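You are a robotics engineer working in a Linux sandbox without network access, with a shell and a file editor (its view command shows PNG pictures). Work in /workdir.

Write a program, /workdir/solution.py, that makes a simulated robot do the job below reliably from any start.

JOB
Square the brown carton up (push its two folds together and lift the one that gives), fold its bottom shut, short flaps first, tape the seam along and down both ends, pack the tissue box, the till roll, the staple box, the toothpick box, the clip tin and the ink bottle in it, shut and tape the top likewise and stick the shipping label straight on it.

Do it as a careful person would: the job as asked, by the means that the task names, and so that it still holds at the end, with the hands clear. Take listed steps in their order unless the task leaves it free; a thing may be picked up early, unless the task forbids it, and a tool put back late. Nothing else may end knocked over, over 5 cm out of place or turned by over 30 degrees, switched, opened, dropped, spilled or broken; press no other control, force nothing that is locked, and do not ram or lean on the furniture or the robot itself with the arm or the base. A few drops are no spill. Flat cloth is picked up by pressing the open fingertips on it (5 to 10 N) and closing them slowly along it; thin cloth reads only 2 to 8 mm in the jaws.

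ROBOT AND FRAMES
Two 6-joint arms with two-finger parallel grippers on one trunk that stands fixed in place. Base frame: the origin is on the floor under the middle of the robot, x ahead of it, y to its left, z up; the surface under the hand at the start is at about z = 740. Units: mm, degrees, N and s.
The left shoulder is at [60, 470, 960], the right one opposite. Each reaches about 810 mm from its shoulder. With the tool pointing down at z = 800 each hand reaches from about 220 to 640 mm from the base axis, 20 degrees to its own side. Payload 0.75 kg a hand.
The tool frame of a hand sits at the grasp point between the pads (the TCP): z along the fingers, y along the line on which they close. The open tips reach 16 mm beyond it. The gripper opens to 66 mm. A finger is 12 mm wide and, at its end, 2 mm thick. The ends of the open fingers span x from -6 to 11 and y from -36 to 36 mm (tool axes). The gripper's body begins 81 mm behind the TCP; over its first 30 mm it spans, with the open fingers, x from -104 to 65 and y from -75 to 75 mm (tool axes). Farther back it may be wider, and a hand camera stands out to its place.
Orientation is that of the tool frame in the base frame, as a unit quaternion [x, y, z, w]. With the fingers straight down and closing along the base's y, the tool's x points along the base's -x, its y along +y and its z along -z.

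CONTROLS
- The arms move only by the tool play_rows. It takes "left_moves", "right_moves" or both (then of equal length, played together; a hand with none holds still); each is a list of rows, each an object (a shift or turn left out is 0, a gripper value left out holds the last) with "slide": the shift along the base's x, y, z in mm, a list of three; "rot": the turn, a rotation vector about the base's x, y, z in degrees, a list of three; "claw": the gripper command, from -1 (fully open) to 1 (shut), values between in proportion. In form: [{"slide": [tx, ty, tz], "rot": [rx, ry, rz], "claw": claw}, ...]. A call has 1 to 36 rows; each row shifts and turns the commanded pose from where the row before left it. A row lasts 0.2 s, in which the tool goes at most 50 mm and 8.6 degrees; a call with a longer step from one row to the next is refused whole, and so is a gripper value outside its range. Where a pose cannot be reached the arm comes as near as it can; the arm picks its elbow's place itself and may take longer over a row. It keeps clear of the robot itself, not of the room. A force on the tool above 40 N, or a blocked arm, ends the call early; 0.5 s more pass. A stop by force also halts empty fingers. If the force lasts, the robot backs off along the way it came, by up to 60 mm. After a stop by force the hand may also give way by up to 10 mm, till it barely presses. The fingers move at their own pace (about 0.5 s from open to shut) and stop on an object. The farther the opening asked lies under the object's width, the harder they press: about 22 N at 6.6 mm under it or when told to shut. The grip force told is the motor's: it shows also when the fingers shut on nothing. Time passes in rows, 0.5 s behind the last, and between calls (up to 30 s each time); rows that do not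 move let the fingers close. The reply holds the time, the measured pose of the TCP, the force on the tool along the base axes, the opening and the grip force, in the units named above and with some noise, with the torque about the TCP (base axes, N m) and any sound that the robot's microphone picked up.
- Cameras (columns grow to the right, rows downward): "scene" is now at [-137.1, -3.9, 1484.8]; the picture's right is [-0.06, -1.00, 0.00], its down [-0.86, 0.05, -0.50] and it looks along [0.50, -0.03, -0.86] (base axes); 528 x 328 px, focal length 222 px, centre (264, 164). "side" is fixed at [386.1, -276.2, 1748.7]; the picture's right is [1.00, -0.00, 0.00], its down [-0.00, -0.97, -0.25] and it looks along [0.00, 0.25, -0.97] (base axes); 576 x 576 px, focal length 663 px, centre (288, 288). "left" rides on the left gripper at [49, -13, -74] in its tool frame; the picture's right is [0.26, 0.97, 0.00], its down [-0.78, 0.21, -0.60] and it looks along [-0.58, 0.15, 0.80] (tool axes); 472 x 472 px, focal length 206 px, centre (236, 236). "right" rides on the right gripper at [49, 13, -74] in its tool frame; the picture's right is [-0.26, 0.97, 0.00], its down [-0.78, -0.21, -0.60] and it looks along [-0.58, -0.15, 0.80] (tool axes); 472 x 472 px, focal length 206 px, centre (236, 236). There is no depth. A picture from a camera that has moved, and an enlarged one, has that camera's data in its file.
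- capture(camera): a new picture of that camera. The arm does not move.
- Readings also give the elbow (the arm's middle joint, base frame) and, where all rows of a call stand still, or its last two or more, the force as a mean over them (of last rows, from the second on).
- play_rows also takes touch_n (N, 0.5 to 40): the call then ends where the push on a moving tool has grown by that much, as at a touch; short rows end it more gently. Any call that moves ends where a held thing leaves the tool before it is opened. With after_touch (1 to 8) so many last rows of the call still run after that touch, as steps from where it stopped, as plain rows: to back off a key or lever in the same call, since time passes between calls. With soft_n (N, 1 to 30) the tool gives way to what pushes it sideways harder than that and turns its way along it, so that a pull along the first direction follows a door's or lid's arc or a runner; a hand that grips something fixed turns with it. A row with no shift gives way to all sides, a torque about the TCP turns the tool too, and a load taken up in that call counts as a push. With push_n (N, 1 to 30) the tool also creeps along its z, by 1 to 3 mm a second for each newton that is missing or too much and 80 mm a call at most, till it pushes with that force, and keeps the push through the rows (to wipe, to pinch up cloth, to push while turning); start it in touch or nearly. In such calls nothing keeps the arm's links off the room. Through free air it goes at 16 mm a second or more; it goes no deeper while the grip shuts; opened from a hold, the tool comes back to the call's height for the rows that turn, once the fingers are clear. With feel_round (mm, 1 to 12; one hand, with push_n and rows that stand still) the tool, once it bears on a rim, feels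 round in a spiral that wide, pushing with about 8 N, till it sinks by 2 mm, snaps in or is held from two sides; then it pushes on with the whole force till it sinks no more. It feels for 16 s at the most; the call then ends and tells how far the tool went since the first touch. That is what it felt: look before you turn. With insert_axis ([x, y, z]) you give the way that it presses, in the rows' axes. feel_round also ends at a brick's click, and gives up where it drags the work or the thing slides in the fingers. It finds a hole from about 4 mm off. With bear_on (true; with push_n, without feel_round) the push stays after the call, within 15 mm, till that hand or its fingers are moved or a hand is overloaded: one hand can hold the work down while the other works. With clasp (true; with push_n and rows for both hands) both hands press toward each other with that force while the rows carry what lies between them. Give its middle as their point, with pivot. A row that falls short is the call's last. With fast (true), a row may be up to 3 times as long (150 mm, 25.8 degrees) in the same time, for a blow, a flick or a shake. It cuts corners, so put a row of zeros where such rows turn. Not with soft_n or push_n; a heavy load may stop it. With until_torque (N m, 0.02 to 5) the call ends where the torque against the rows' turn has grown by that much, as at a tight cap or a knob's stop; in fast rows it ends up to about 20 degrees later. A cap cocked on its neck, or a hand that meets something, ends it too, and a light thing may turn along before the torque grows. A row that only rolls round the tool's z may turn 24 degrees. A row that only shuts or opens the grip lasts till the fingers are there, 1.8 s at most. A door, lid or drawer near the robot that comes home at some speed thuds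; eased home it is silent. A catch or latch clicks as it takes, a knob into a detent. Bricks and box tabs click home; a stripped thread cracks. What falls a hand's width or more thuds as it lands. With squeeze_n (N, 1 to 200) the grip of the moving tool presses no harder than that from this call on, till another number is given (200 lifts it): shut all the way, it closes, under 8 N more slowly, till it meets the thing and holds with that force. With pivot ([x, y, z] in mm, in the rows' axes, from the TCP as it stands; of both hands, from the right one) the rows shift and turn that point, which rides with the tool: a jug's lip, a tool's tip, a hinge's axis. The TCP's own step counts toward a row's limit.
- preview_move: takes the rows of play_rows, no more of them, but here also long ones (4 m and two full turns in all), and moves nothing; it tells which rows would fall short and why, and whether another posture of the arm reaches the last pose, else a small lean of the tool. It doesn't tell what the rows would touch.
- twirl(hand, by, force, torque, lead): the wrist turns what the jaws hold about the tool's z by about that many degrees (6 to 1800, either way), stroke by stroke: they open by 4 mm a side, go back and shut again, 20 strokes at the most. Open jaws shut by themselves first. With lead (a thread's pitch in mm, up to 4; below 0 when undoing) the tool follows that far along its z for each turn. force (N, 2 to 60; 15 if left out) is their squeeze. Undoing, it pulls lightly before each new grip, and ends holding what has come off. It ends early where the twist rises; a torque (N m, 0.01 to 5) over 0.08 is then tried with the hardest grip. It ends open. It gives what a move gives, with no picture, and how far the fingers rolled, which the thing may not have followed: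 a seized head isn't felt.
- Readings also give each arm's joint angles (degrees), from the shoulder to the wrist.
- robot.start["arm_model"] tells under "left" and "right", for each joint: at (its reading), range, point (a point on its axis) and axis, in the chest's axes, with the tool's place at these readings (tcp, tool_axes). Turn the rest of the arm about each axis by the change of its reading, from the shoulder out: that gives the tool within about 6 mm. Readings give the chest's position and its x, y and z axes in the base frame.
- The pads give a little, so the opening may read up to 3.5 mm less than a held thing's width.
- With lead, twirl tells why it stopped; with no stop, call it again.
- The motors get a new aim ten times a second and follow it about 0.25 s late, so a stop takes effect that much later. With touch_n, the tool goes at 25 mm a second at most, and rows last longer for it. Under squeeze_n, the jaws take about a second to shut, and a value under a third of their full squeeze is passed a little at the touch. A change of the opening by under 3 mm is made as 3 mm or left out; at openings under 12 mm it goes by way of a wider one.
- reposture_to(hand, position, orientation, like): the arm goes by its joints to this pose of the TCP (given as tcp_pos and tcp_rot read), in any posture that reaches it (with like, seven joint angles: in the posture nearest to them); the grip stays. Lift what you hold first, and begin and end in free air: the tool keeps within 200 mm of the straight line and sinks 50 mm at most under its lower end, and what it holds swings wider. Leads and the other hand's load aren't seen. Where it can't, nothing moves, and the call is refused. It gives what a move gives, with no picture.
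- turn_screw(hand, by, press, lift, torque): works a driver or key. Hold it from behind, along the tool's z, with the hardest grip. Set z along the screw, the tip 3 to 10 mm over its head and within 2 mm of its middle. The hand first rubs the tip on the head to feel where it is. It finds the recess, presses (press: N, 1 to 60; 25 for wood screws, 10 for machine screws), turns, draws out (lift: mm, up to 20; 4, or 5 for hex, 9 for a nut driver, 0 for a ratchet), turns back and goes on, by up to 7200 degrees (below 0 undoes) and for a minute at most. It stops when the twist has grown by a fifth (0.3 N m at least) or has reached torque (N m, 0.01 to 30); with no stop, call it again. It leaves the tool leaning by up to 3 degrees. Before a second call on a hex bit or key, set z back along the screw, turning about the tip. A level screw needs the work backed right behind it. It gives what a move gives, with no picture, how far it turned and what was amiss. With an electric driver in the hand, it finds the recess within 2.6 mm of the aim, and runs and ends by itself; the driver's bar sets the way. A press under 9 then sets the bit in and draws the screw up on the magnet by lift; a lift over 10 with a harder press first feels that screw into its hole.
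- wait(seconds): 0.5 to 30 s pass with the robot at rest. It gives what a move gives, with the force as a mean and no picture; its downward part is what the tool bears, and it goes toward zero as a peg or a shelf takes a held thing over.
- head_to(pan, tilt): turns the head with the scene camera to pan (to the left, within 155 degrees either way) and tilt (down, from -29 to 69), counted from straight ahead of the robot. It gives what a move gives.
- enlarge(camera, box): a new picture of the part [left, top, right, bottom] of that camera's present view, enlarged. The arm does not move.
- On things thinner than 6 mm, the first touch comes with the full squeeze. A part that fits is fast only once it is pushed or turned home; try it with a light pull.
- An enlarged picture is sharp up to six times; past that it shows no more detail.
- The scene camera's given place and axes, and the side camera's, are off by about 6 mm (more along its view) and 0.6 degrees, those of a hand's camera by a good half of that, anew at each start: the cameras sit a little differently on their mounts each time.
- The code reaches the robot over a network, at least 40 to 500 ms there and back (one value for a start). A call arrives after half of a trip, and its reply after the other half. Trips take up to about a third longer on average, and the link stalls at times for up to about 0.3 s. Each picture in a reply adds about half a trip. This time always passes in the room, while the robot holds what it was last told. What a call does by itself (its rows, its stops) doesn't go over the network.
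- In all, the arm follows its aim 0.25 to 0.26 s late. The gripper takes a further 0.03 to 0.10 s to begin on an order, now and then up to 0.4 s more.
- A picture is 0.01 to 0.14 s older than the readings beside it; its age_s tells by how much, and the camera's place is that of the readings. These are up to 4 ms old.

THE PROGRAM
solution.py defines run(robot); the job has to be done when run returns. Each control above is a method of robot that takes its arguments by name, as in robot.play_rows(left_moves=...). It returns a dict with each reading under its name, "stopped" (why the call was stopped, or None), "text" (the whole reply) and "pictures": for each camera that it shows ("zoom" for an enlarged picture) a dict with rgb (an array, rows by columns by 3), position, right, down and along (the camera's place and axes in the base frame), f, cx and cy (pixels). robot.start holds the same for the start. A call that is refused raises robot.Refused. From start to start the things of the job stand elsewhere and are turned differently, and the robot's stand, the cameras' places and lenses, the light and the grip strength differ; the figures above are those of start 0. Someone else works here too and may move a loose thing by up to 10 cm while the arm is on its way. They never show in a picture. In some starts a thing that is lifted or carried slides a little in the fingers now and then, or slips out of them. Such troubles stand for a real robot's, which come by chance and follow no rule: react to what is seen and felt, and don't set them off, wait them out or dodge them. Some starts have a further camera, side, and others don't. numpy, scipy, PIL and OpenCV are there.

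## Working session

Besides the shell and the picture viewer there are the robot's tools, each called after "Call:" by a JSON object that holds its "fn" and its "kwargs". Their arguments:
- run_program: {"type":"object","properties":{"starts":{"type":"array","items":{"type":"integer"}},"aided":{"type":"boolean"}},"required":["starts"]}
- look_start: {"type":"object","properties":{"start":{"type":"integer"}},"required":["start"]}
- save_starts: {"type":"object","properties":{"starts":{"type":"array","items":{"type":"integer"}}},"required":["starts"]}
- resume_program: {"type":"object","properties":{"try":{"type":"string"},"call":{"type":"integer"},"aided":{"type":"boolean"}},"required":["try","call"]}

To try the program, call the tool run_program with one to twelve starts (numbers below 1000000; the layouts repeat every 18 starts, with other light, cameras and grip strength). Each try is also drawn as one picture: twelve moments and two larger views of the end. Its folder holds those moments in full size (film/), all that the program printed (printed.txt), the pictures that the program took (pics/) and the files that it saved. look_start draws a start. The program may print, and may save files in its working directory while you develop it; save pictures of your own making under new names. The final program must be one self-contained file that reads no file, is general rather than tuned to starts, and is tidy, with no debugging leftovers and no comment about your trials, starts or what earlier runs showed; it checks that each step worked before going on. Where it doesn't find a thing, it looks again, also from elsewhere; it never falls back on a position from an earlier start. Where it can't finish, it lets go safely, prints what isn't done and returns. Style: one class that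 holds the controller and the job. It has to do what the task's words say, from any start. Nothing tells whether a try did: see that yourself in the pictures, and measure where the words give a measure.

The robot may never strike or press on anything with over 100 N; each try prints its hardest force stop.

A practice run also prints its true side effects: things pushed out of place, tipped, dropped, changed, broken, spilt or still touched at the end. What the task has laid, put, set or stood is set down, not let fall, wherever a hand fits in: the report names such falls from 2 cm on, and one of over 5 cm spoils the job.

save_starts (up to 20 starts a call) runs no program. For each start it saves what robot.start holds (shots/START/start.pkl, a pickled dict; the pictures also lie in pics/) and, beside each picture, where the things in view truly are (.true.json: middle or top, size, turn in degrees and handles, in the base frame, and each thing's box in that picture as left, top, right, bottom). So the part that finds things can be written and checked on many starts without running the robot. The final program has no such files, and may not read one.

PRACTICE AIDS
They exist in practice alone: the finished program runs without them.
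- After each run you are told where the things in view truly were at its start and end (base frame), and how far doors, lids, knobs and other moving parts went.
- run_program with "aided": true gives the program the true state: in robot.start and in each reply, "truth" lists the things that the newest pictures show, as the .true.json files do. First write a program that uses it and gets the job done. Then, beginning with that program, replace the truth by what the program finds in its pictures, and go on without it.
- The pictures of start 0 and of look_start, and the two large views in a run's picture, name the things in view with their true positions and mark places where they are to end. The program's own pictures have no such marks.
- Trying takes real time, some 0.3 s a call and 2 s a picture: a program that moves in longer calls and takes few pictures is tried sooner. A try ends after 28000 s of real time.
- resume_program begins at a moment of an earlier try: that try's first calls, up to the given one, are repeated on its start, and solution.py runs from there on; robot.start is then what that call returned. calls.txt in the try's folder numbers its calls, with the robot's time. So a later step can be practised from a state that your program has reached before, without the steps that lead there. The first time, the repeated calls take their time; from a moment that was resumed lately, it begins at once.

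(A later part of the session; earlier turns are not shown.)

```bash
cd /workdir && cat src/4_look.py src/5_square.py
```

```text
    # ---- looking ----

    def mounted(self, camera, view, q=None):
        """A view with its camera's place put right by the calibration."""
        if camera == "scene":
            return nudged(view, self.mount[camera])
        p, R = self.forward(camera, self.joints(camera) if q is None else q)
        return view._replace(p=p + R @ self.mount[camera][:3], R=R @ turn(self.mount[camera][3:]))

    def see(self, camera):
        return self.mounted(camera, view_of(self.call("capture", camera=camera)["pictures"][camera], self.gains.get(camera, 1)))

    def zoom(self, middle, reach):
        """An enlarged view from the head that shows so many mm above and below a point."""
        wide = nudged(self.wide, self.mount["scene"])
        size = 2 * wide.centre + 1
        half = size * min(0.5, wide.f * reach / ((middle - wide.p) @ wide.R[:, 2]) / size[1])
        at = np.clip(project(wide, middle), half, size - half)
        reply = self.call("enlarge", camera="scene", box=[int(round(c)) for c in (*(at - half), *(at + half))])
        return self.mounted("scene", view_of(reply["pictures"]["zoom"], self.gains["scene"]))

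    def eye_pose(self, h, eye, target, roll):
        """The tool pose in which the hand's camera sees a target from a place, clear of the fingers."""
        R = axes(target - eye, Rz(roll)[:, 0]) @ Rx(-12) @ turn(self.mount[h][3:]).T
        return eye - R @ self.mount[h][:3], R

    def glance(self, h, eye, target):
        ways = [(0, [pose], pose) for roll in range(0, 360, 30) for pose in [self.eye_pose(h, eye, target, roll)]]
        self.go(h, self.choose(h, "have a look", ways), 66)
        return self.see(h)

    def spot_carton(self):
        """Finds the flat carton from the head: its place and an enlarged view of it."""
        for pan, tilt in ((-10, 50), (-25, 45), (5, 45)):
            self.call("head_to", pan=pan, tilt=tilt)
            picture = self.call("capture", camera="scene")["pictures"]["scene"]
            self.gains["scene"] = balance(view_of(picture), level_grid((600, -100), 300, TABLE, 10) * (1, 2, 1))
            self.wide = view_of(picture, self.gains["scene"])
            place = find_flat_carton(self.wide)
            if place is not None:
                return place, self.zoom(vec(*place[:2], TABLE) + Rz(place[2])[:, 0] * SHORT, 190)
        raise Trouble("the flat carton is not to be seen")

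    def calibrate(self):
        """Finds the errors of the joints' readings and the cameras' mounts from views of the flat carton."""
        place, view = self.spot_carton()
        middle = vec(*place[:2], TABLE) + Rz(place[2])[:, 0] * SHORT
        self.things["sheet"] = [standing(middle[0] + 330, middle[1], 0, (200, 600, 400))]
        self.things["unseen"] = [standing(600, 0, 0, (900, 2000, 110))]
        sightings = [("scene", None, view, register(view, place))]
        dice = np.random.default_rng(1)
        for h in HANDS:
            postures = []
            for _ in range(3000):
                eye = middle + dice.uniform((-200, -50, 230), (30, 300, 380)) * (1, -side(h), 1)
                q = self.inverse(h, *self.eye_pose(h, eye, middle, dice.uniform(-180, 180)))
                if slack(q) > 12 and abs(q[3]) < 85 and abs(q[5]) < 130 and q[2] < 140 and self.room(h, [q])[0] > 30:
                    postures.append(q)
            if len(postures) < 10:
                raise Trouble(f"the {h} hand cannot look at the carton")
            spread, picked = np.array(postures) * (2, 1.5, 1, 1, 1.5, 0.5), [0]
            while len(picked) < 10:
                picked.append(cdist(spread, spread[picked]).min(1).argmax())
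            for q in sorted((postures[k] for k in picked), key=lambda q: q[5]):
                self.go(h, q)
                if h not in self.gains:
                    self.gains[h] = balance(self.see(h), level_grid(middle, 90, TABLE, 10), BROWN)
                view = self.see(h)
                sightings.append((h, self.joints(h) - self.zero[h], view, register(view, place)))
            self.park(h)
        del self.things["unseen"]
        self.adjust(place, [s for s in sightings if s[3]])

    def adjust(self, place, sightings):
        """Fits the calibration and the carton's place to the poses from which the cameras saw it."""
        if any(sum(s[0] == c for s in sightings) < n for c, n in (("scene", 1), ("left", 5), ("right", 5))):
            raise Trouble("the cameras do not show the flat carton well enough")
        given, pivot = dict(self.mount), vec(*place[:2], TABLE)
        play = {c: np.diag(vec(0.7, 0.7, 0.7, 0.2, 0.2, 0.2) ** 2) * (c != "scene") for c in given}
        weights = [np.linalg.cholesky(np.linalg.inv(spread + play[c])).T for c, _, _, (_, spread) in sightings]
        usual = np.r_[[50] * 3, [5] * 3, [0.5] * 3, ([1.2, 1, 1, 2.5, 2, 2.5] + [3] * 3 + [0.3] * 5) * 2]

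        def misses(x):
            self.mount["scene"] = x[3:9]
            for h, own in zip(HANDS, x[9:].reshape(2, -1)):
                self.zero[h], self.mount[h] = own[:6], given[h] + own[6:12]
                self.foot[h] = turn([own[12] + 0.45 * side(h), own[13] + 0.2, 0])
            out = [x / usual]
            for weight, (camera, q, view, (seen, _)) in zip(weights, sightings):
                view = self.mounted(camera, view, None if q is None else q + self.zero[camera])
                p, R = pivot + vec(*x[:2], 0) + Rz(x[2]) @ (seen.p - pivot), Rz(x[2]) @ seen.R
                out.append(weight @ np.r_[view.p - p, turn_of(view.R @ R.T)])
            return np.concatenate(out)

        x = least_squares(misses, np.zeros(37), loss="soft_l1", f_scale=2).x
        misses(x)
        self.flat = place + x[:3]
        self.box = lying(*self.flat)
        for h in HANDS:
            aim = self.aim[h]
            self.resync(h)
            self.aim[h] = aim

    def views(self, near, reach):
        """Views in which to look for a thing: where it should be, all over the table, and from the idle hands."""
        yield self.zoom(near, reach)
        for y in sorted((200, -150, -500), key=lambda y: abs(y - near[1])):
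            yield self.zoom(vec(470, y, TABLE + 50), 280)
        for h in HANDS:
            if np.abs(self.posture[h] - PARK).max() < 1:
                view = self.glance(h, vec(400, -260 * side(h), 1130), vec(470, -200 * side(h), TABLE))
                self.park(h)
                yield view

    def locate(self, name, view, shape, guesses, spread, tint=None):
        """The best fit of a thing's shape from some guesses. The other things and the arms may hide it."""
        solids = solids_of([b for other, bs in self.things.items() if other not in ("table", "sheet", name) for b in bs])
        balls = np.vstack([arm_balls(h, self.joints(h), self.foot[h], hand_balls(h, self.opening(h))) for h in HANDS])
        fits = (fit(view, shape, guess, spread, tint, (solids, balls)) for guess in guesses)
        return max(fits, key=first, default=(0.0, None, 0.0))

    def seek(self, name, near, solids, foot, mark, colours, yaws):
        """The place of a thing that stands on the table and shows a colour at a mark."""
        for view in self.views(vec(*near[:2], MAT + 30), 170):
            tint = likeness(view, *colours)
            likely = [p for p in spots(view, tint, foot(*near[:2]) + mark[2]) if self.edge - 20 < p[0] < 760][:6]
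            guesses = [(*(p - Rz(yaw) @ mark)[:2], yaw) for p in likely for yaw in yaws]
            quality, place, _ = self.locate(name, view, lambda x: at_place(solids, *x, foot(*x[:2])), guesses,
                                         (8, 8, 12 if len(yaws) > 1 else 0.01), tint)
            if quality > {"label": 0.6, "tape gun": 0.45}.get(name, 0.33):
                return place
        raise Trouble(f"the {name} is not to be seen")

    def floor(self, x, y):
        boards = [b for name, bs in self.things.items() if name.endswith("board") for b in bs]
        return MAT if not boards or gaps(np.array([(x, y, MAT - 4, 0)]), boards)[0] < 0 else TABLE

    def find_label(self):
        self.label = self.seek("label", self.label, [LABEL, FEEDER], lambda x, y: FEED, np.zeros(3), ["white"], range(0, 360, 30))
        x, y, _ = self.label + Rz(self.label[2]) @ (0, 27, 0)
        self.things["label"] = [standing(x, y, self.label[2], (120, 116, FEED - MAT), MAT), standing(*self.label, (76, 114, 1), FEED)]

    def find_gun(self):
        self.gun = self.seek("tape gun", self.gun, GUN, lambda x, y: MAT + 29, REEL + 24 * Z, ["red"], range(-180, 180, 30))
        self.things["tape gun"] = gun_blocks(vec(*self.gun[:2], MAT + 29), Rz(self.gun[2]))

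    def find_good(self, name):
        x, y, yaw = self.seek(name, self.goods[name], good_solids(name), self.floor, 0.7 * GOODS[name].size[2] * Z,
                              good_colours(name), [0] if is_round(name) else range(0, 180, 30))
        self.goods[name] = vec(x, y, yaw, self.floor(x, y))
        self.things[name] = good_blocks(name, *self.goods[name])

    def look_closer(self, h, name):
        """How far one of the goods is off its known place, as the hand over it sees it."""
        view, place = self.see(h), self.goods[name]
        quality, x, _ = self.locate(name, view, lambda x: at_place(good_solids(name), *x), [place + (0, 0, 0, up) for up in (-5, 0, 5)],
                                 (5, 5, 0.01 if is_round(name) else 4, 3), likeness(view, *good_colours(name)))
        if quality < 0.27 or norm(x - place) > 18:
            raise Moved(f"the {name} has been moved")
        return x - place

    def find_board(self, name, near, size):
        view = self.zoom(vec(*near[:2], MAT), 220)
        _, place, _ = self.locate(name, view, lambda x: at_place([slab(0, 0, *size, 0, MAT - TABLE)], *x, TABLE), [near],
                               (14, 14, 6), likeness(view, "card", "grey"))
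        self.things[name] = [standing(*place, (*size, MAT - TABLE))]

    def fit_box(self, view, box, shifts=(0,), turns=(0,), spread=(12, 12, 5, 5, 6)):
        guesses = [measures(box) + (*off, 0, 0, 0, 0, 0) for off in product(shifts, shifts, turns)]
        quality, x, length = self.locate("carton", view, lambda x: solids_of(panels(remeasured(box, *x))), guesses,
                                 (*spread[:4], *[0.01 if lies(box) else spread[4]] * 4), likeness(view, "card", "grey"))
        return quality, remeasured(box, *x), length

    def find_box(self, *or_else, flaps=()):
        """Finds the carton as it is expected, or else in one of some other attitudes; some flaps may stand anyhow."""
        for view in self.views(self.box.middle, 215):
            for shifts, turns, enough in (((-8, 8), [0], 0.52), (range(-100, 101, 50), (-25, 0, 25), 0.4)):
                quality, box, length = max((self.fit_box(view, box, shifts, turns) for box in (self.box, *or_else)), key=first)
                for k, fold in product(flaps, (0, 20, 38, 56, 88)):
                    other = self.fit_box(view, folded(box, k, fold), spread=(3, 3, 2, 2, 6))
                    if other[2] > length + (35 if k == BACK else 80):
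                        quality, box, length = other
                if quality > enough:
                    self.box = box
                    return self.expect(*box.upper)
        raise Trouble("the carton is not to be seen")

    def find_flat(self, *corners):
        self.box = lying(*self.flat, self.box.corner)
        self.find_box(*(lying(*self.flat, corner) for corner in corners))
        self.flat = vec(*panels(self.box)[0][1][:2], heading(self.box.R[:, 0]))

    def make_sure(self, name, find):
        """Looks again at a thing that a hand is about to touch, as far as the arm does not hide it."""
        was = self.things[name]
        with suppress(Trouble):
            find()
        if np.median([norm(a[1] - b[1]) for a, b in zip(was, self.things[name])]) > 8:
            raise Moved(f"the {name} has been moved")

    def survey(self):
        """Finds the table's edge and all that stands beside the carton."""
        self.edge = table_edge(self.mounted("scene", self.wide), -170)
        self.label, self.gun = self.flat + (0, 300, 0), self.flat - (0, 380, 0)
        self.find_label()
        self.find_gun()
        self.gun_home, middle = self.gun, self.label - Rz(self.label[2]) @ (0, 80, 0)
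        self.find_board("gun board", self.gun, (330, 150))
        self.find_board("goods board", middle, (230, 340))
        for name in GOODS:
            self.goods[name] = middle - Rz(middle[2]) @ (0, 60, 0)
            self.find_good(name)

    # ---- squaring the carton up ----

    def others(self, *but):
        return [b for name, bs in self.things.items() if name not in ("table", "carton") + but for b in bs]

    def floor_room(self, points, place, *but):
        """The least level distance from some points, given in the axes of a place, to what stands on the table."""
        balls = carried(np.column_stack([points, np.zeros((len(points), 2))]), vec(*place[:2], TABLE), Rz(place[2]))
        return gaps(balls, [(R, middle, half + 500 * Z) for R, middle, half in self.others(*but)]).min()

    def lying_place(self, step, least, most, ahead=0):
        """The place, within some shifts of the lying carton, at which the hands fit best for a step of squaring up."""
        reach = LONG + 2 * SHORT * cos(step[0])
        rim = border((LONG + reach) / 2, 130) + ((reach - LONG) / 2, 0)
        hands = np.vstack([carried(hand_balls(h, 24), *pose) for h, pose in at_folds(np.zeros(3), *step[:4], 4).items()])

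        def cost(place):
            nearest = min(place[0] + Rz(place[2])[0, :2] @ p for p in ((-LONG, -40), (LONG, -60), (reach, -40)))
            tight = min(slack(self.inverse(h, *pose)) for h, pose in at_folds(place, *step[:4]).items())
            if nearest < self.edge or tight < 4:
                return np.inf
            rub = min(self.floor_room(rim, self.flat + (place - self.flat) * k) + 3 - (6 + step[0] / 6) * k ** 4
                      for k in np.linspace(0.2, 1, 5))
            room = gaps(carried(hands, vec(*place[:2], 0), Rz(place[2])), self.others()).min()
            return (max(0, 18 + step[0] / 6 - room) ** 2 + 3 * min(0, rub) ** 2 + max(0, 12 - tight) ** 2
                    + norm((place - self.flat) * (1, 1, 4)) / 10 + (max(0, ahead - place[0]) / 2) ** 2)

        dice = np.random.default_rng(2)
        best = (cost(self.flat) - 25, self.flat)
        for k in range(2500):
            shift = dice.uniform(least, most) if k < 1800 else best[1] - self.flat + dice.normal(0, (10, 4, 1.5))
            place = self.flat + np.clip(shift, least, most)
            best = min(best, (cost(place), place), key=first)
        if not np.isfinite(best[0]):
            raise Trouble("there is no place at which both hands reach the carton's folds")
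        return best[1]

    def sliding(self, h, place, spots):
        """Tool poses that keep a fingertip on a spot of the flat carton while it slides to a place."""
        ways = []
        for spot, tilt, aside in product(spots, (10, 25, 38, 50), range(-60, 61, 15)):
            on = [vec(*p[:2], TABLE + 8) + Rz(p[2]) @ vec(*spot, 0) for p in np.linspace(self.flat, place, 5)]
            C = Rz(heading(on[0] - shoulder(h)) + aside)
            poses = [tip_at(p, leaning(C[:, 0], tilt, C[:, 1]), HEEL) for p in on]
            ways.append((tilt / 10 + abs(aside) / 20 - spot[1] / 40, poses, poses))
        return self.choose(h, "the flat carton", ways, least=6, opening=8, touching=("table", "carton"))

    def slide_flat(self, place):
        """Presses the fingertips on the flat carton and draws it to a place; it takes both hands to turn it."""
        try:
            paths = {"left": self.sliding("left", place, [(-65, 0), (-80, -105), (-40, -105)])}
        except Trouble:
            paths = {}
            place = self.flat + 0.7 * (place - self.flat + (Rz(place[2]) - Rz(self.flat[2]))[:, 0] * SHORT) * (1, 1, 0)
        paths["right"] = self.sliding("right", place, [(90, 0), (90, -40)])
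        for h in paths:
            self.go(h, moved(paths[h][0], 40 * Z), 8)
        self.make_sure("carton", self.find_flat)
        self.follow({h: paths[h][:1] for h in paths}, step=10)
        for h in paths:
            self.push[h] = unit(paths[h][-1][0] - paths[h][0][0] - Z) * 2 - Z * 7
        self.stay(*paths)
        self.follow(paths, step=10, hold=1)
        self.follow({h: [moved(poses[-1], (poses[-1][0] - self.pose(h)[0]) * (1, 1, 0))] for h, poses in paths.items()}, step=6, hold=1)
        self.ease()
        self.follow({h: [moved(paths[h][-1], 60 * Z)] for h in paths})
        self.flat = place

    def squeeze(self, place, corner, lift, left_tilt, right_tilt, force):
        """Pushes the folds together till the carton's corner has that angle."""
        u = Rz(place[2])[:, 0]
        self.push = {"left": u * min(force, 12) - Z * (3 + force / 2) * (lift == 0), "right": -u * force}
        poses = at_folds(place, corner, lift, left_tilt, right_tilt)
        poses["left"] = moved(poses["left"], self.ground * Z)
        self.follow({h: [poses[h]] for h in HANDS}, step=4 if corner < 20 else 7)

    def span(self):
        return norm(self.tip("right") - self.tip("left"))

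    def prise_open(self, higher):
        """Pushes the flat carton's folds together and lifts the right one; tells whether the carton gave."""
        u = Rz(self.flat[2])[:, 0]
        beside = at_folds(self.flat, *SQUARING[0][:4], off=6)
        self.point = {h: TOE for h in HANDS}
        for h in HANDS:
            self.go(h, moved(beside[h], 70 * Z), 24)
        self.make_sure("carton", self.find_box)
        self.follow({h: [moved(beside[h], 16 * Z)] for h in HANDS}, step=15)
        self.settle(*HANDS)
        self.follow({"left": [moved(beside["left"], 4 * Z)], "right": [beside["right"]]}, step=5)
        self.touch_down(*HANDS)
        self.ground = (self.goal["left"][0] - beside["left"][0])[2]
        self.shift("right", Z * higher)
        self.settle("right", within=0.8)
        self.shift("right", -u * 16, step=4)
        self.push = {"left": u * 4 - Z * 6, "right": -u * 4}
        self.stay(*HANDS)
        flat, start = self.span(), dict(self.goal)
        self.flat[:2] += (u * ((self.tip("left") - vec(*self.flat[:2], 0)) @ u + LONG + 1))[:2]
        if abs(flat - 370) < 12:
            self.push = {"left": u * 10 - Z * 8, "right": -u * 10}
            self.stay(*HANDS)
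            for step in SQUARING[1:5]:
                self.squeeze(self.flat, *step)
            if 12 < flat - self.span() < 36:
                return True
            self.follow({h: [start[h]] for h in HANDS}, step=8)
        self.ease()
        self.follow({h: [moved(beside[h], 4 * Z), moved(beside[h], 90 * Z)] for h in HANDS}, step=15)
        return False

    def overbend(self):
        """Squeezes the opened carton past square and lets it spring back."""
        u, end = Rz(self.flat[2])[:, 0], self.lying_place(EASING[-1], (-30, -80, 0), (80, 0, 0), ahead=400)
        for step in SQUARING[5:]:
            self.flat = self.flat - u * 6 * (step[0] > 100)
            self.squeeze(self.flat, *step)
        for step, place in zip(EASING, np.linspace(self.flat, end, len(EASING))):
            self.squeeze(place, *step)
        self.follow({"left": [moved(self.goal["left"], 10 * Z - 14 * u)], "right": [moved(self.goal["right"], 60 * u)]}, step=7)
        self.shift("left", 110 * Z - 30 * u)
        self.things["carton"] = panels(lying(*end, 78))
        self.park(*HANDS)
        self.flat, self.box = end, lying(*end, 78)

    def stand_up(self, spot):
        """Takes the open carton by a long flap and stands it at a place."""
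        box, ways = self.box, []
        high = HINGE[FRONT] + (BOARD / 2 if min(box.lower) > 80 else FLAP)
        start = measures(box)[:3]
        spot[2] = start[2] + wrap(spot[2] - start[2], 180)
        boxes = []
        for roll, part in STANDING:
            x, y, yaw = start + (spot - start) * part
            boxes.append(box._replace(middle=vec(x, y, box.middle[2]), R=Rz(yaw)))
            if lies(box):
                boxes[-1] = Box(vec(x, y, TABLE + 82 * cos(roll) + high * sin(roll)), Rz(yaw) @ Rx(90 - roll),
                                box.corner, (roll / 5 - 18,) * 4, box.lower)
        for along, slant, flip in product((-40, 0, 40), range(-48, 49, 8), (1, -1)):
            poses = [pinching(step, BACK, along, 48, slant, flip) for step in boxes]
            poses = [backed(poses[0], 50)] + poses + [backed(poses[-1], 60)]
            ways.append((abs(along) / 8 + abs(slant) / 16, poses, poses))
        poses = self.choose("right", "a flap of the carton", ways, opening=60, touching=("carton",))
        self.go("right", poses[0], 60)
        self.settle("right", within=3)
        self.make_sure("carton", self.find_box)
        self.move("right", *poses[1], step=12)
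        if self.pinch_flap("right"):
            self.follow({"right": poses[2:-1]}, step=15, hold=1)
            self.box = boxes[-1]
        self.grip("right", 36)
        self.move("right", *backed(self.goal["right"], 60), step=15)
        self.find_box(box)

    def work_place(self, best=FOLDING_PLACE):
        """The free place for the standing carton that is nearest to the one at which the hands work best."""
        rated = []
        for x, y in product(range(320, 520, 5), range(-420, -80, 5)):
            room = self.floor_room(border(108, 83), (x, y, best[2]))
            rated.append((abs(x - best[0]) + abs(y - best[1]) + 30 * max(0, 35 - room) + 3 * max(0, self.edge + 115 - x), x, y))
        return vec(*min(rated)[1:], best[2])

    def place_flat(self):
        for near_enough in (9, 9, 12, 16, 20):
            place = self.lying_place(SQUARING[0], (-220, -80, -15), (40, 80, 35))
            if norm((place - self.flat) * (1, 1, 3)) < near_enough:
                break
            self.slide_flat(place)
            self.find_flat()

    def stand_at(self, best):
        for _ in range(4):
            with suppress(Moved):
                self.stand_up(self.work_place(best))
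            if not lies(self.box):
                return
        raise Trouble("the carton does not stand")

    def square_up(self):
        self.find_flat()
        for higher in (0.5, 2, 0, 3, 1, 2, 0, 4):
            with suppress(Moved):
                self.place_flat()
                if self.prise_open(higher):
                    self.overbend()
            self.find_flat(2, 20, 50)
            if self.box.corner > 60:
                return self.stand_at(FOLDING_PLACE)
        raise Trouble("the flat carton does not give")
```

```bash
cd /workdir && cat src/6_fold.py src/7_tape.py
```

```text
    # ---- folding the flaps ----

    def on_top(self, along, across, up=0.0):
        """A point counted from the middle of the carton's shut top."""
        return self.box.middle + self.box.R @ vec(along, across, HINGE[FRONT] + BOARD + up)

    def behind_flap(self, k, along, out, fold):
        p, F = on_flap(self.box, k, along, out, fold)
        return p - 3 * F[:, 1]

    def expect(self, *upper):
        self.box = self.box._replace(upper=upper)
        self.things["carton"] = panels(self.box) + [b for name in self.packed for b in good_blocks(name, *self.berth(name))]

    def bend(self, k, folds, place):
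        """Pinches a flap, slides the carton by it to a place and leads the flap through some folds."""
        box, ways = self.box._replace(middle=vec(*place[:2], self.box.middle[2]), R=Rz(place[2]), corner=90.0), []
        for along, slant, flip in product((-20, 0, 20), range(-40, 41, 8), (1, -1)):
            poses = [pinching(self.box, k, along, out, slant, flip) for out in (95, 55)]
            poses += [pinching(box, k, along, 55, slant, flip, fold) for fold in folds]
            poses.append(pinching(box, k, along, 95, slant, flip, folds[-1]))
            ways.append((abs(along) / 10 + abs(slant) / 8, poses, poses))
        poses = self.choose("right", "a flap", ways, opening=8, touching=("carton",), least=-6)
        self.go("right", poses[0], 36)
        self.settle("right", within=3)
        self.make_sure("carton", self.find_box)
        self.move("right", *poses[1], step=15)
        way_out = poses[0]
        if self.pinch_flap("right"):
            way_out = poses[-1]
            self.follow({"right": poses[2:-1]}, step=10)
            self.box = folded(box, k, folds[-1])
        self.grip("right", 24)
        self.move("right", *way_out, step=15)
        self.find_box()

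    def crease(self):
        """Bends the short flaps in between the long ones, which holds the carton square."""
        for k in (LEFT, RIGHT) * 3:
            if self.box.upper[k] < 14 and max(self.box.lower) < 45:
                with suppress(Moved):
                    self.bend(k, (15, 35, 56, 28), self.work_place())

    def bring(self, best):
        """Slides the standing carton to its place for some work, unless it is there."""
        for _ in range(4):
            place = self.work_place(best)
            if norm((measures(self.box)[:3] - place) * (1, 1, 3)) < 22:
                break
            with suppress(Moved):
                self.bend(LEFT, [self.box.upper[LEFT]], place)

    def fold_short_flaps(self):
        """Each hand folds a short flap; the right hand's open jaws then hold both down."""
        (u, v, _), now = self.box.R.T, self.box.upper
        self.point = {h: vec(0, 0, TIP) for h in HANDS}
        self.box = self.box._replace(corner=90.0)
        self.expect(now[FRONT], 106, now[BACK], 106)
        right = [tip_at(self.behind_flap(RIGHT, 14, 58 + fold / 8, fold), axes(-Z, -u), (0, -34, TIP))
                 for fold in (now[RIGHT] - 14, *np.maximum(now[RIGHT], (30, 55, 64, 72, 78, 92, 104)))]
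        ways = []
        for tilt, off, flip in product((35, 40, 45, 50), (0, 10, 20), (1, -1)):
            poses = [tip_at(self.behind_flap(LEFT, -14, 60 - fold / 5.5, fold), Rz(off) @ leaning(u, tilt, flip * v))
                     for fold in (now[LEFT] - 14, *np.maximum(now[LEFT], (30, 58, 80, 95, 106, 106, 106)))]
            ways.append((tilt / 3 + off / 3, poses, poses))
        left = self.choose("left", "the left short flap", ways, opening=16, touching=("carton",), least=-3,
                           others=[self.inverse("right", *pose) for pose in right])
        self.expect(*now)
        self.go("right", moved(right[0], 50 * Z), 66)
        self.go("left", backed(left[0], 30), 16)
        self.make_sure("carton", self.find_box)
        self.follow({"left": left[:1], "right": right[:1]}, step=15)
        self.settle(*HANDS, within=2.5)
        self.follow({"left": left[1:], "right": right[1:]}, step=8)
        self.expect(now[FRONT], 104, now[BACK], 104)
        self.shift("left", 60 * Z - 70 * u, step=15)
        self.find_box()

    def fold_near_flap(self):
        """The left hand pinches the near flap and holds it bent over the short ones."""
        now, ways = self.box.upper, []
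        self.expect(90, 90, now[BACK], 90)
        for slant, along, flip in product((54, 58, 62, 66, 70), (-55, -65), (1, -1)):
            poses = [pinching(self.box, FRONT, along - 20, 100, slant, flip, now[FRONT])]
            poses += [pinching(self.box, FRONT, along, 55, slant, flip, fold) for fold in np.linspace(now[FRONT], 58, 5)]
            ways.append((abs(slant - 58) / 3, poses[1:], poses))
        poses = self.choose("left", "the near long flap", ways, opening=4, touching=("carton",), least=-3)
        self.expect(*now)
        self.go("left", poses[0], 30)
        self.settle("left", within=2.5)
        self.move("left", *poses[1], step=12)
        if not self.pinch_flap("left"):
            raise Moved("the fingers miss the near long flap")
        self.push["left"] = self.box.R @ (0, 2, -6)
        self.follow({"left": poses[2:]}, step=8)
        self.expect(58, 88, now[BACK], 88)

    def astride(self, along, up):
        """The pose of the right hand with a fingertip over each long flap."""
        return tip_at(self.on_top(along, 0, up), self.box.R @ leaning(-X, 20, Y))

    def press_flaps(self, along):
        self.push["right"] = -12 * Z
        self.move("right", *self.astride(along, 2), step=8)
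        self.expect(90, 90, 90, 90)

    def fold_far_flap(self):
        """The right hand draws the far flap over, takes the near one from the left hand and presses both down."""
        def behind(fold):
            return tip_at(self.behind_flap(BACK, 15, 68, fold), self.astride(0, 0)[1], (0, 34, TIP))

        self.shift("right", self.box.R @ (15, 0, 125))
        self.find_box()
        start = behind(self.box.upper[BACK] - 14)
        self.go("right", moved(start, 40 * Z), 66)
        self.move("right", *start)
        for fold in (25, 45, 64, 66, 68, 70):
            self.push = {"left": self.box.R @ (0, 4.5, -4), "right": self.box.R @ (0, -3.5 * cos(fold), -5 * sin(fold))}
            self.follow({"left": [self.goal["left"]], "right": [behind(fold)]}, step=8)
            self.box = folded(self.box, BACK, fold - 6)
            self.find_box(flaps=[BACK])
            if self.box.upper[BACK] > 54:
                self.ease("left")
                self.grip("left", 16)
                self.move("left", *backed(self.goal["left"], 80), step=15)
                self.press_flaps(-15)
                self.ease()
                self.move("right", *self.astride(-15, 80), step=12)
                return
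        raise Moved("the carton slides away under the far long flap")

    def let_go(self):
        """Opens the hands and takes them out of the way."""
        self.ease()
        for h in HANDS:
            if self.opening(h) < 16:
                self.grip(h, 24)
            self.park(h)

    def shut(self):
        for _ in range(5):
            with suppress(Moved):
                if self.box.upper[LEFT] < 75:
                    self.crease()
                    self.bring(FOLDING_PLACE)
                    self.fold_short_flaps()
                self.fold_near_flap()
                self.fold_far_flap()
            near, right, far, left = self.box.upper
            self.expect(near / 2, right, far / 2, left)
            self.let_go()
            self.find_box(flaps=(BACK, LEFT, RIGHT))
            if self.box.upper[BACK] > 38 and self.box.upper[LEFT] > 75:
                return
        raise Trouble("the flaps do not stay folded")

    # ---- taping ----

    def taping(self, along, across, up, lean):
        """The gun's pose with its roller at a place by the seam and its handle leaning ahead."""
        u, v, _ = self.box.R.T
        R = axes(v, Z * sin(lean) - u * cos(lean))
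        return self.on_top(along, across, up) - R @ ROLLER, R

    def hold_flap(self):
        """The left hand holds the near flap down, out of the gun's way; tells at what angle to hold the gun."""
        self.go("right", self.astride(55, 80), 66)
        self.settle("right", within=3)
        self.make_sure("carton", self.find_box)
        self.press_flaps(55)
        self.find_box()
        guns = [self.taping(*step[:4]) for step in sum(sum(TAPING, ()), PASSING) + CUTTING[:4]]
        ways = [(-angle / 4, [holding_gun(*gun, angle, 15) for gun in guns], angle) for angle in range(-55, -19, 5)]
        angle = self.choose("right", "tape the seam", ways, touching=("carton",), others=[PARK], opening=22)
        beside = [self.posture["right"]] + [self.inverse("right", *holding_gun(*gun, angle, 15)) for gun in guns[::2]]
        self.things["taping"], ways = [block for gun in guns for block in gun_blocks(*gun)], []
        for off, tilt, roll in product(range(20, 71, 10), range(40, 66, 5), range(0, 360, 15)):
            pose = tip_at(self.on_top(-30, -54, 3), self.box.R @ Rz(off) @ leaning(X, tilt, Y) @ Rz(roll))
            if abs(pose[1][2, 1]) < cos(tilt) - 0.08:
                ways.append((off / 10 + tilt / 5, [pose] * len(beside), pose))
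        pose = self.choose("left", "hold the carton", ways, want=15, opening=6, touching=("carton",), others=beside)
        del self.things["taping"]
        self.go("left", moved(pose, 30 * Z), 6)
        self.settle("left", within=2)
        self.move("left", *pose, step=8)
        self.push["left"] = -13 * Z
        self.stay("left")
        self.leave_seam("right")
        return angle

    def leave_seam(self, h):
        if self.push[h].any():
            self.ease(h)
            self.move(h, *backed(moved(self.goal[h], 25 * Z), 30))

    def raising(self, place, tilts, *grasp):
        """The tool poses that hold the lying gun by its handle and raise it on its nose."""
        p, R = vec(*place[:2], TABLE + 37), Rz(place[2])
        return [holding_gun(p + R @ (NOSE - Ry(rise) @ NOSE), R @ Ry(rise), 90 - rise - tilt, *grasp)
                for rise, tilt in zip(range(0, 61, 10), np.linspace(*tilts, 7))]

    def carry_gun(self, p, R):
        """Takes the tool to have this pose in the gun's axes."""
        self.held["right"], self.point["right"] = carried(GUN_BALLS, -p @ R, R.T), (ROLLER - p) @ R
        self.load["right"], self.grasp = (GUN_WEIGHT * Z, (GUN_MIDDLE - p) @ R), (p, R)

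    def holding(self, p, G, give=0.0):
        """The tool pose that has the held gun at p, G, if it gives by some degrees in the jaws."""
        return p + G @ (GRIP + Rz(give) @ (self.grasp[0] - GRIP)), G @ Rz(give) @ self.grasp[1]

    def pinch(self):
        """Where the jaws hold the gun, in its axes, and the fingers' angle to its handle."""
        return self.grasp[0] + 3 * self.grasp[1][:, 2], -heading(self.grasp[1][::2, 2])

    def find_grasp(self):
        """Looks how the gun sits in the hand."""
        (tcp, R), (p, S) = self.pose("right"), self.grasp

        def gun(x):
            G = R @ S.T @ turn(x[3:])
            return tcp + R @ S.T @ (GRIP - p) + G @ (x[:3] - GRIP), G

        view = self.zoom(gun(np.zeros(6))[0], 150)
        for guesses in (np.outer((-4, 0, 4), np.eye(6)[5]), product((-20, 0, 20), [0], [0], (-14, 0, 14), range(-30, 31, 10), [0])):
            quality, x, _ = self.locate("tape gun", view, lambda x: posed(GUN, *gun(x)), guesses, (4, 3, 3, 3, 3, 2))
            if quality > 0.45:
                p, G = gun(x)
                return self.carry_gun((tcp - p) @ G, G.T @ R)
        raise Trouble("the tape gun is not in the hand")

    def hang_gun(self, tilts, angle=0):
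        """Tilts the hand step by step till the gun's weight has swung it to an angle to the fingers."""
        ways = []
        for x, spin in product((400, 460, 520), (0, 20, 35, 50)):
            poses = [(vec(x, np.clip(self.gun[1], -560, -480), 1080), Rz(spin) @ leaning(X, tilt, Y)) for tilt in tilts]
            ways.append((spin / 10 + norm(poses[0][0] - self.goal["right"][0]) / 20, poses, poses))
        for tilt, pose in zip(tilts, self.choose("right", "hang the gun", ways, touching=("table", "gun board", "sheet"))):
            self.move("right", *pose, step=15, swing=3)
            at, now = self.pinch()
            self.carry_gun(*tip_at(at, Ry(np.clip(now + tilt, -30, 30) - now - tilt) @ self.grasp[1], (0, 0, 3)))
            self.find_grasp()
            if self.pinch()[1] < angle + 2:
                break

    def take_gun(self, angle):
        ways = []
        for tilts in product((0, 10, 20), (15, 30)):
            poses = self.raising(self.gun, tilts)
            poses.append(moved(poses[-1], (-30, 0, 70)))
            ways.append((sum(tilts) / 5, poses, poses))
        poses = self.choose("right", "the tape gun", ways, opening=60, touching=("tape gun", "table", "gun board"))
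        self.go("right", backed(poses[0], 50), 60)
        self.settle("right", within=3)
        self.make_sure("tape gun", self.find_gun)
        self.move("right", *poses[0], step=12)
        self.settle("right")
        if not 17 < self.grip("right", 0) < 26:
            self.grip("right", 60)
            self.move("right", *backed(poses[0], 70))
            self.find_gun()
            raise Moved("the fingers miss the tape gun's handle")
        del self.things["tape gun"]
        self.carry_gun(*holding_gun(np.zeros(3), np.eye(3), 15))
        self.follow({"right": poses[1:]}, step=14)
        self.hang_gun(range(18 - angle, 49 - angle, 5), angle)

    def put_gun_back(self):
        self.hang_gun([-15])
        (ahead, _, high), angle = self.pinch()[0] - GRIP, self.pinch()[1]
        poses = self.raising(self.gun_home, (10, 30 - angle), -ahead, high - 7)[::-1]
        self.move("right", *moved(poses[0], 25 * Z), step=15, swing=3)
        self.settle("right", within=3)
        self.held["right"], self.load["right"], self.point["right"] = np.zeros((0, 4)), np.zeros((2, 3)), vec(0, 0, TIP)
        self.follow({"right": poses}, step=10, swing=3, hold=1)
        self.grip("right", 60)
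        self.move("right", *backed(poses[-1], 70), step=15)
        self.find_gun()

    def roll(self, along, across, up, lean, ahead=0, down=0):
        """Rolls the gun to a place, pushing ahead or down, and looks where it has got to; tells what was heard."""
        push, (p, G) = vec(ahead, 0, -down), self.taping(along, across, up, lean)
        self.push["right"], give = self.box.R @ push, -ahead * cos(lean - 8) * 1.6
        more = 90 - heading(self.grasp[1][:, 1]) if self.give and not give else give - self.give
        pose = self.holding(p + self.box.R @ (self.felt * (push != 0) + self.steer), G, more)
        if self.move("right", *pose, step=5 if push.any() else 8, swing=1.2 if push.any() else 2):
            raise Trouble("the tape gun was stopped")
        heard = str(self.last.get("heard"))
        behind = (pose[0] + pose[1] @ self.point["right"] - self.tip("right")) @ self.box.R - self.steer
        self.steer, self.give = np.clip(self.steer + 0.6 * behind, -15, 15) * (push == 0), give
        self.find_grasp()
        self.felt = np.clip((self.tip("right") - self.on_top(along, across, up)) @ self.box.R, -8, 8) * (push != 0)
        return heard

    def lay_tape(self, steps):
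        """Rolls the gun along; where no tape is heard to unroll, it presses harder and then tries to either side."""
        def unrolls(step, firm, aside):
            return "rip" in self.roll(*np.multiply(step, (1, 1, 1, 1, firm, firm)) + (0, aside, 0, 0, 0, 0))

        laid, firm = steps[0] if unrolls(steps[0], 0.55, 0) else np.inf, 1
        for step in steps:
            for harder, aside in ((0, 0), (0.3, 0), (0.3, 0), (0, 5), (0, -5)):
                firm = min(1.6, firm + harder)
                laid = step if unrolls(step, firm, aside) else laid
                if norm(np.subtract(step, laid)) < 24:
                    break

    def tape_seam(self):
        """Rolls the tape up the left end, along the seam and down the right end, and cuts it."""
        self.go("right", self.holding(*self.taping(*PASSING[0])))
        for steps in (PASSING[1:3], PASSING[3:]):
            self.settle("right", within=2)
            self.find_grasp()
            self.follow({"right": [self.holding(*self.taping(*step)) for step in steps]}, step=18)
        self.settle("right", within=1)
        self.find_grasp()
        self.felt, self.steer, self.give = np.zeros(3), np.zeros(3), 0
        for free, laying in TAPING:
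            for step in free:
                self.roll(*step)
            self.lay_tape(laying)
        for step in CUTTING:
            if self.roll(*step).endswith("snap"):
                break
        self.ease("right")
        self.follow({"right": [moved(self.goal["right"], self.box.R @ by) for by in ((35, 0, 10), (80, 0, 60))]})

    def bare_length(self):
        """How many mm of the seam and of the ends' upper parts show no tape."""
        bare = 0
        for out in (0, -1, 1):
            if out:
                h, marks = HANDS[out > 0], [self.on_top(out * (LONG + BOARD), 0, -down) for down in range(12, 41, 2)]
                view = self.glance(h, self.on_top(out * 220, -40, 90), marks[-1])
                self.park(h)
            else:
                view, marks = self.zoom(self.on_top(0, 0), 130), [self.on_top(along, 0) for along in range(-100, 101, 2)]
            across = np.array(marks)[:, None] + np.outer(range(-40, 41, 2), self.box.R[:, 1])
            shades = np.log(sample(view.rgb, project(view, across)) + 3)
            contrast = np.linalg.norm(shades[:, 12:29].mean(1) - shades[:, np.r_[:5, -5:0]].mean(1), axis=1)
            print('tape', out, ''.join(str(min(9, int(20 * s))) for s in contrast[::2])); self.dump('tape', view=view, marks=across)
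            bare += 2 * (contrast < 0.1).sum()
        return bare

    def tape(self):
        for _ in range(1):
            angle = self.hold_flap()
            self.attempt(self.take_gun, angle)
            self.find_box(self.box._replace(upper=(90, 90, 52, 90)))
            self.tape_seam()
            self.expect(90, 90, 90, 90)
            self.leave_seam("left")
            self.put_gun_back()
            self.park(*HANDS)
            self.find_box()
            if self.bare_length() < 10:
                return
```

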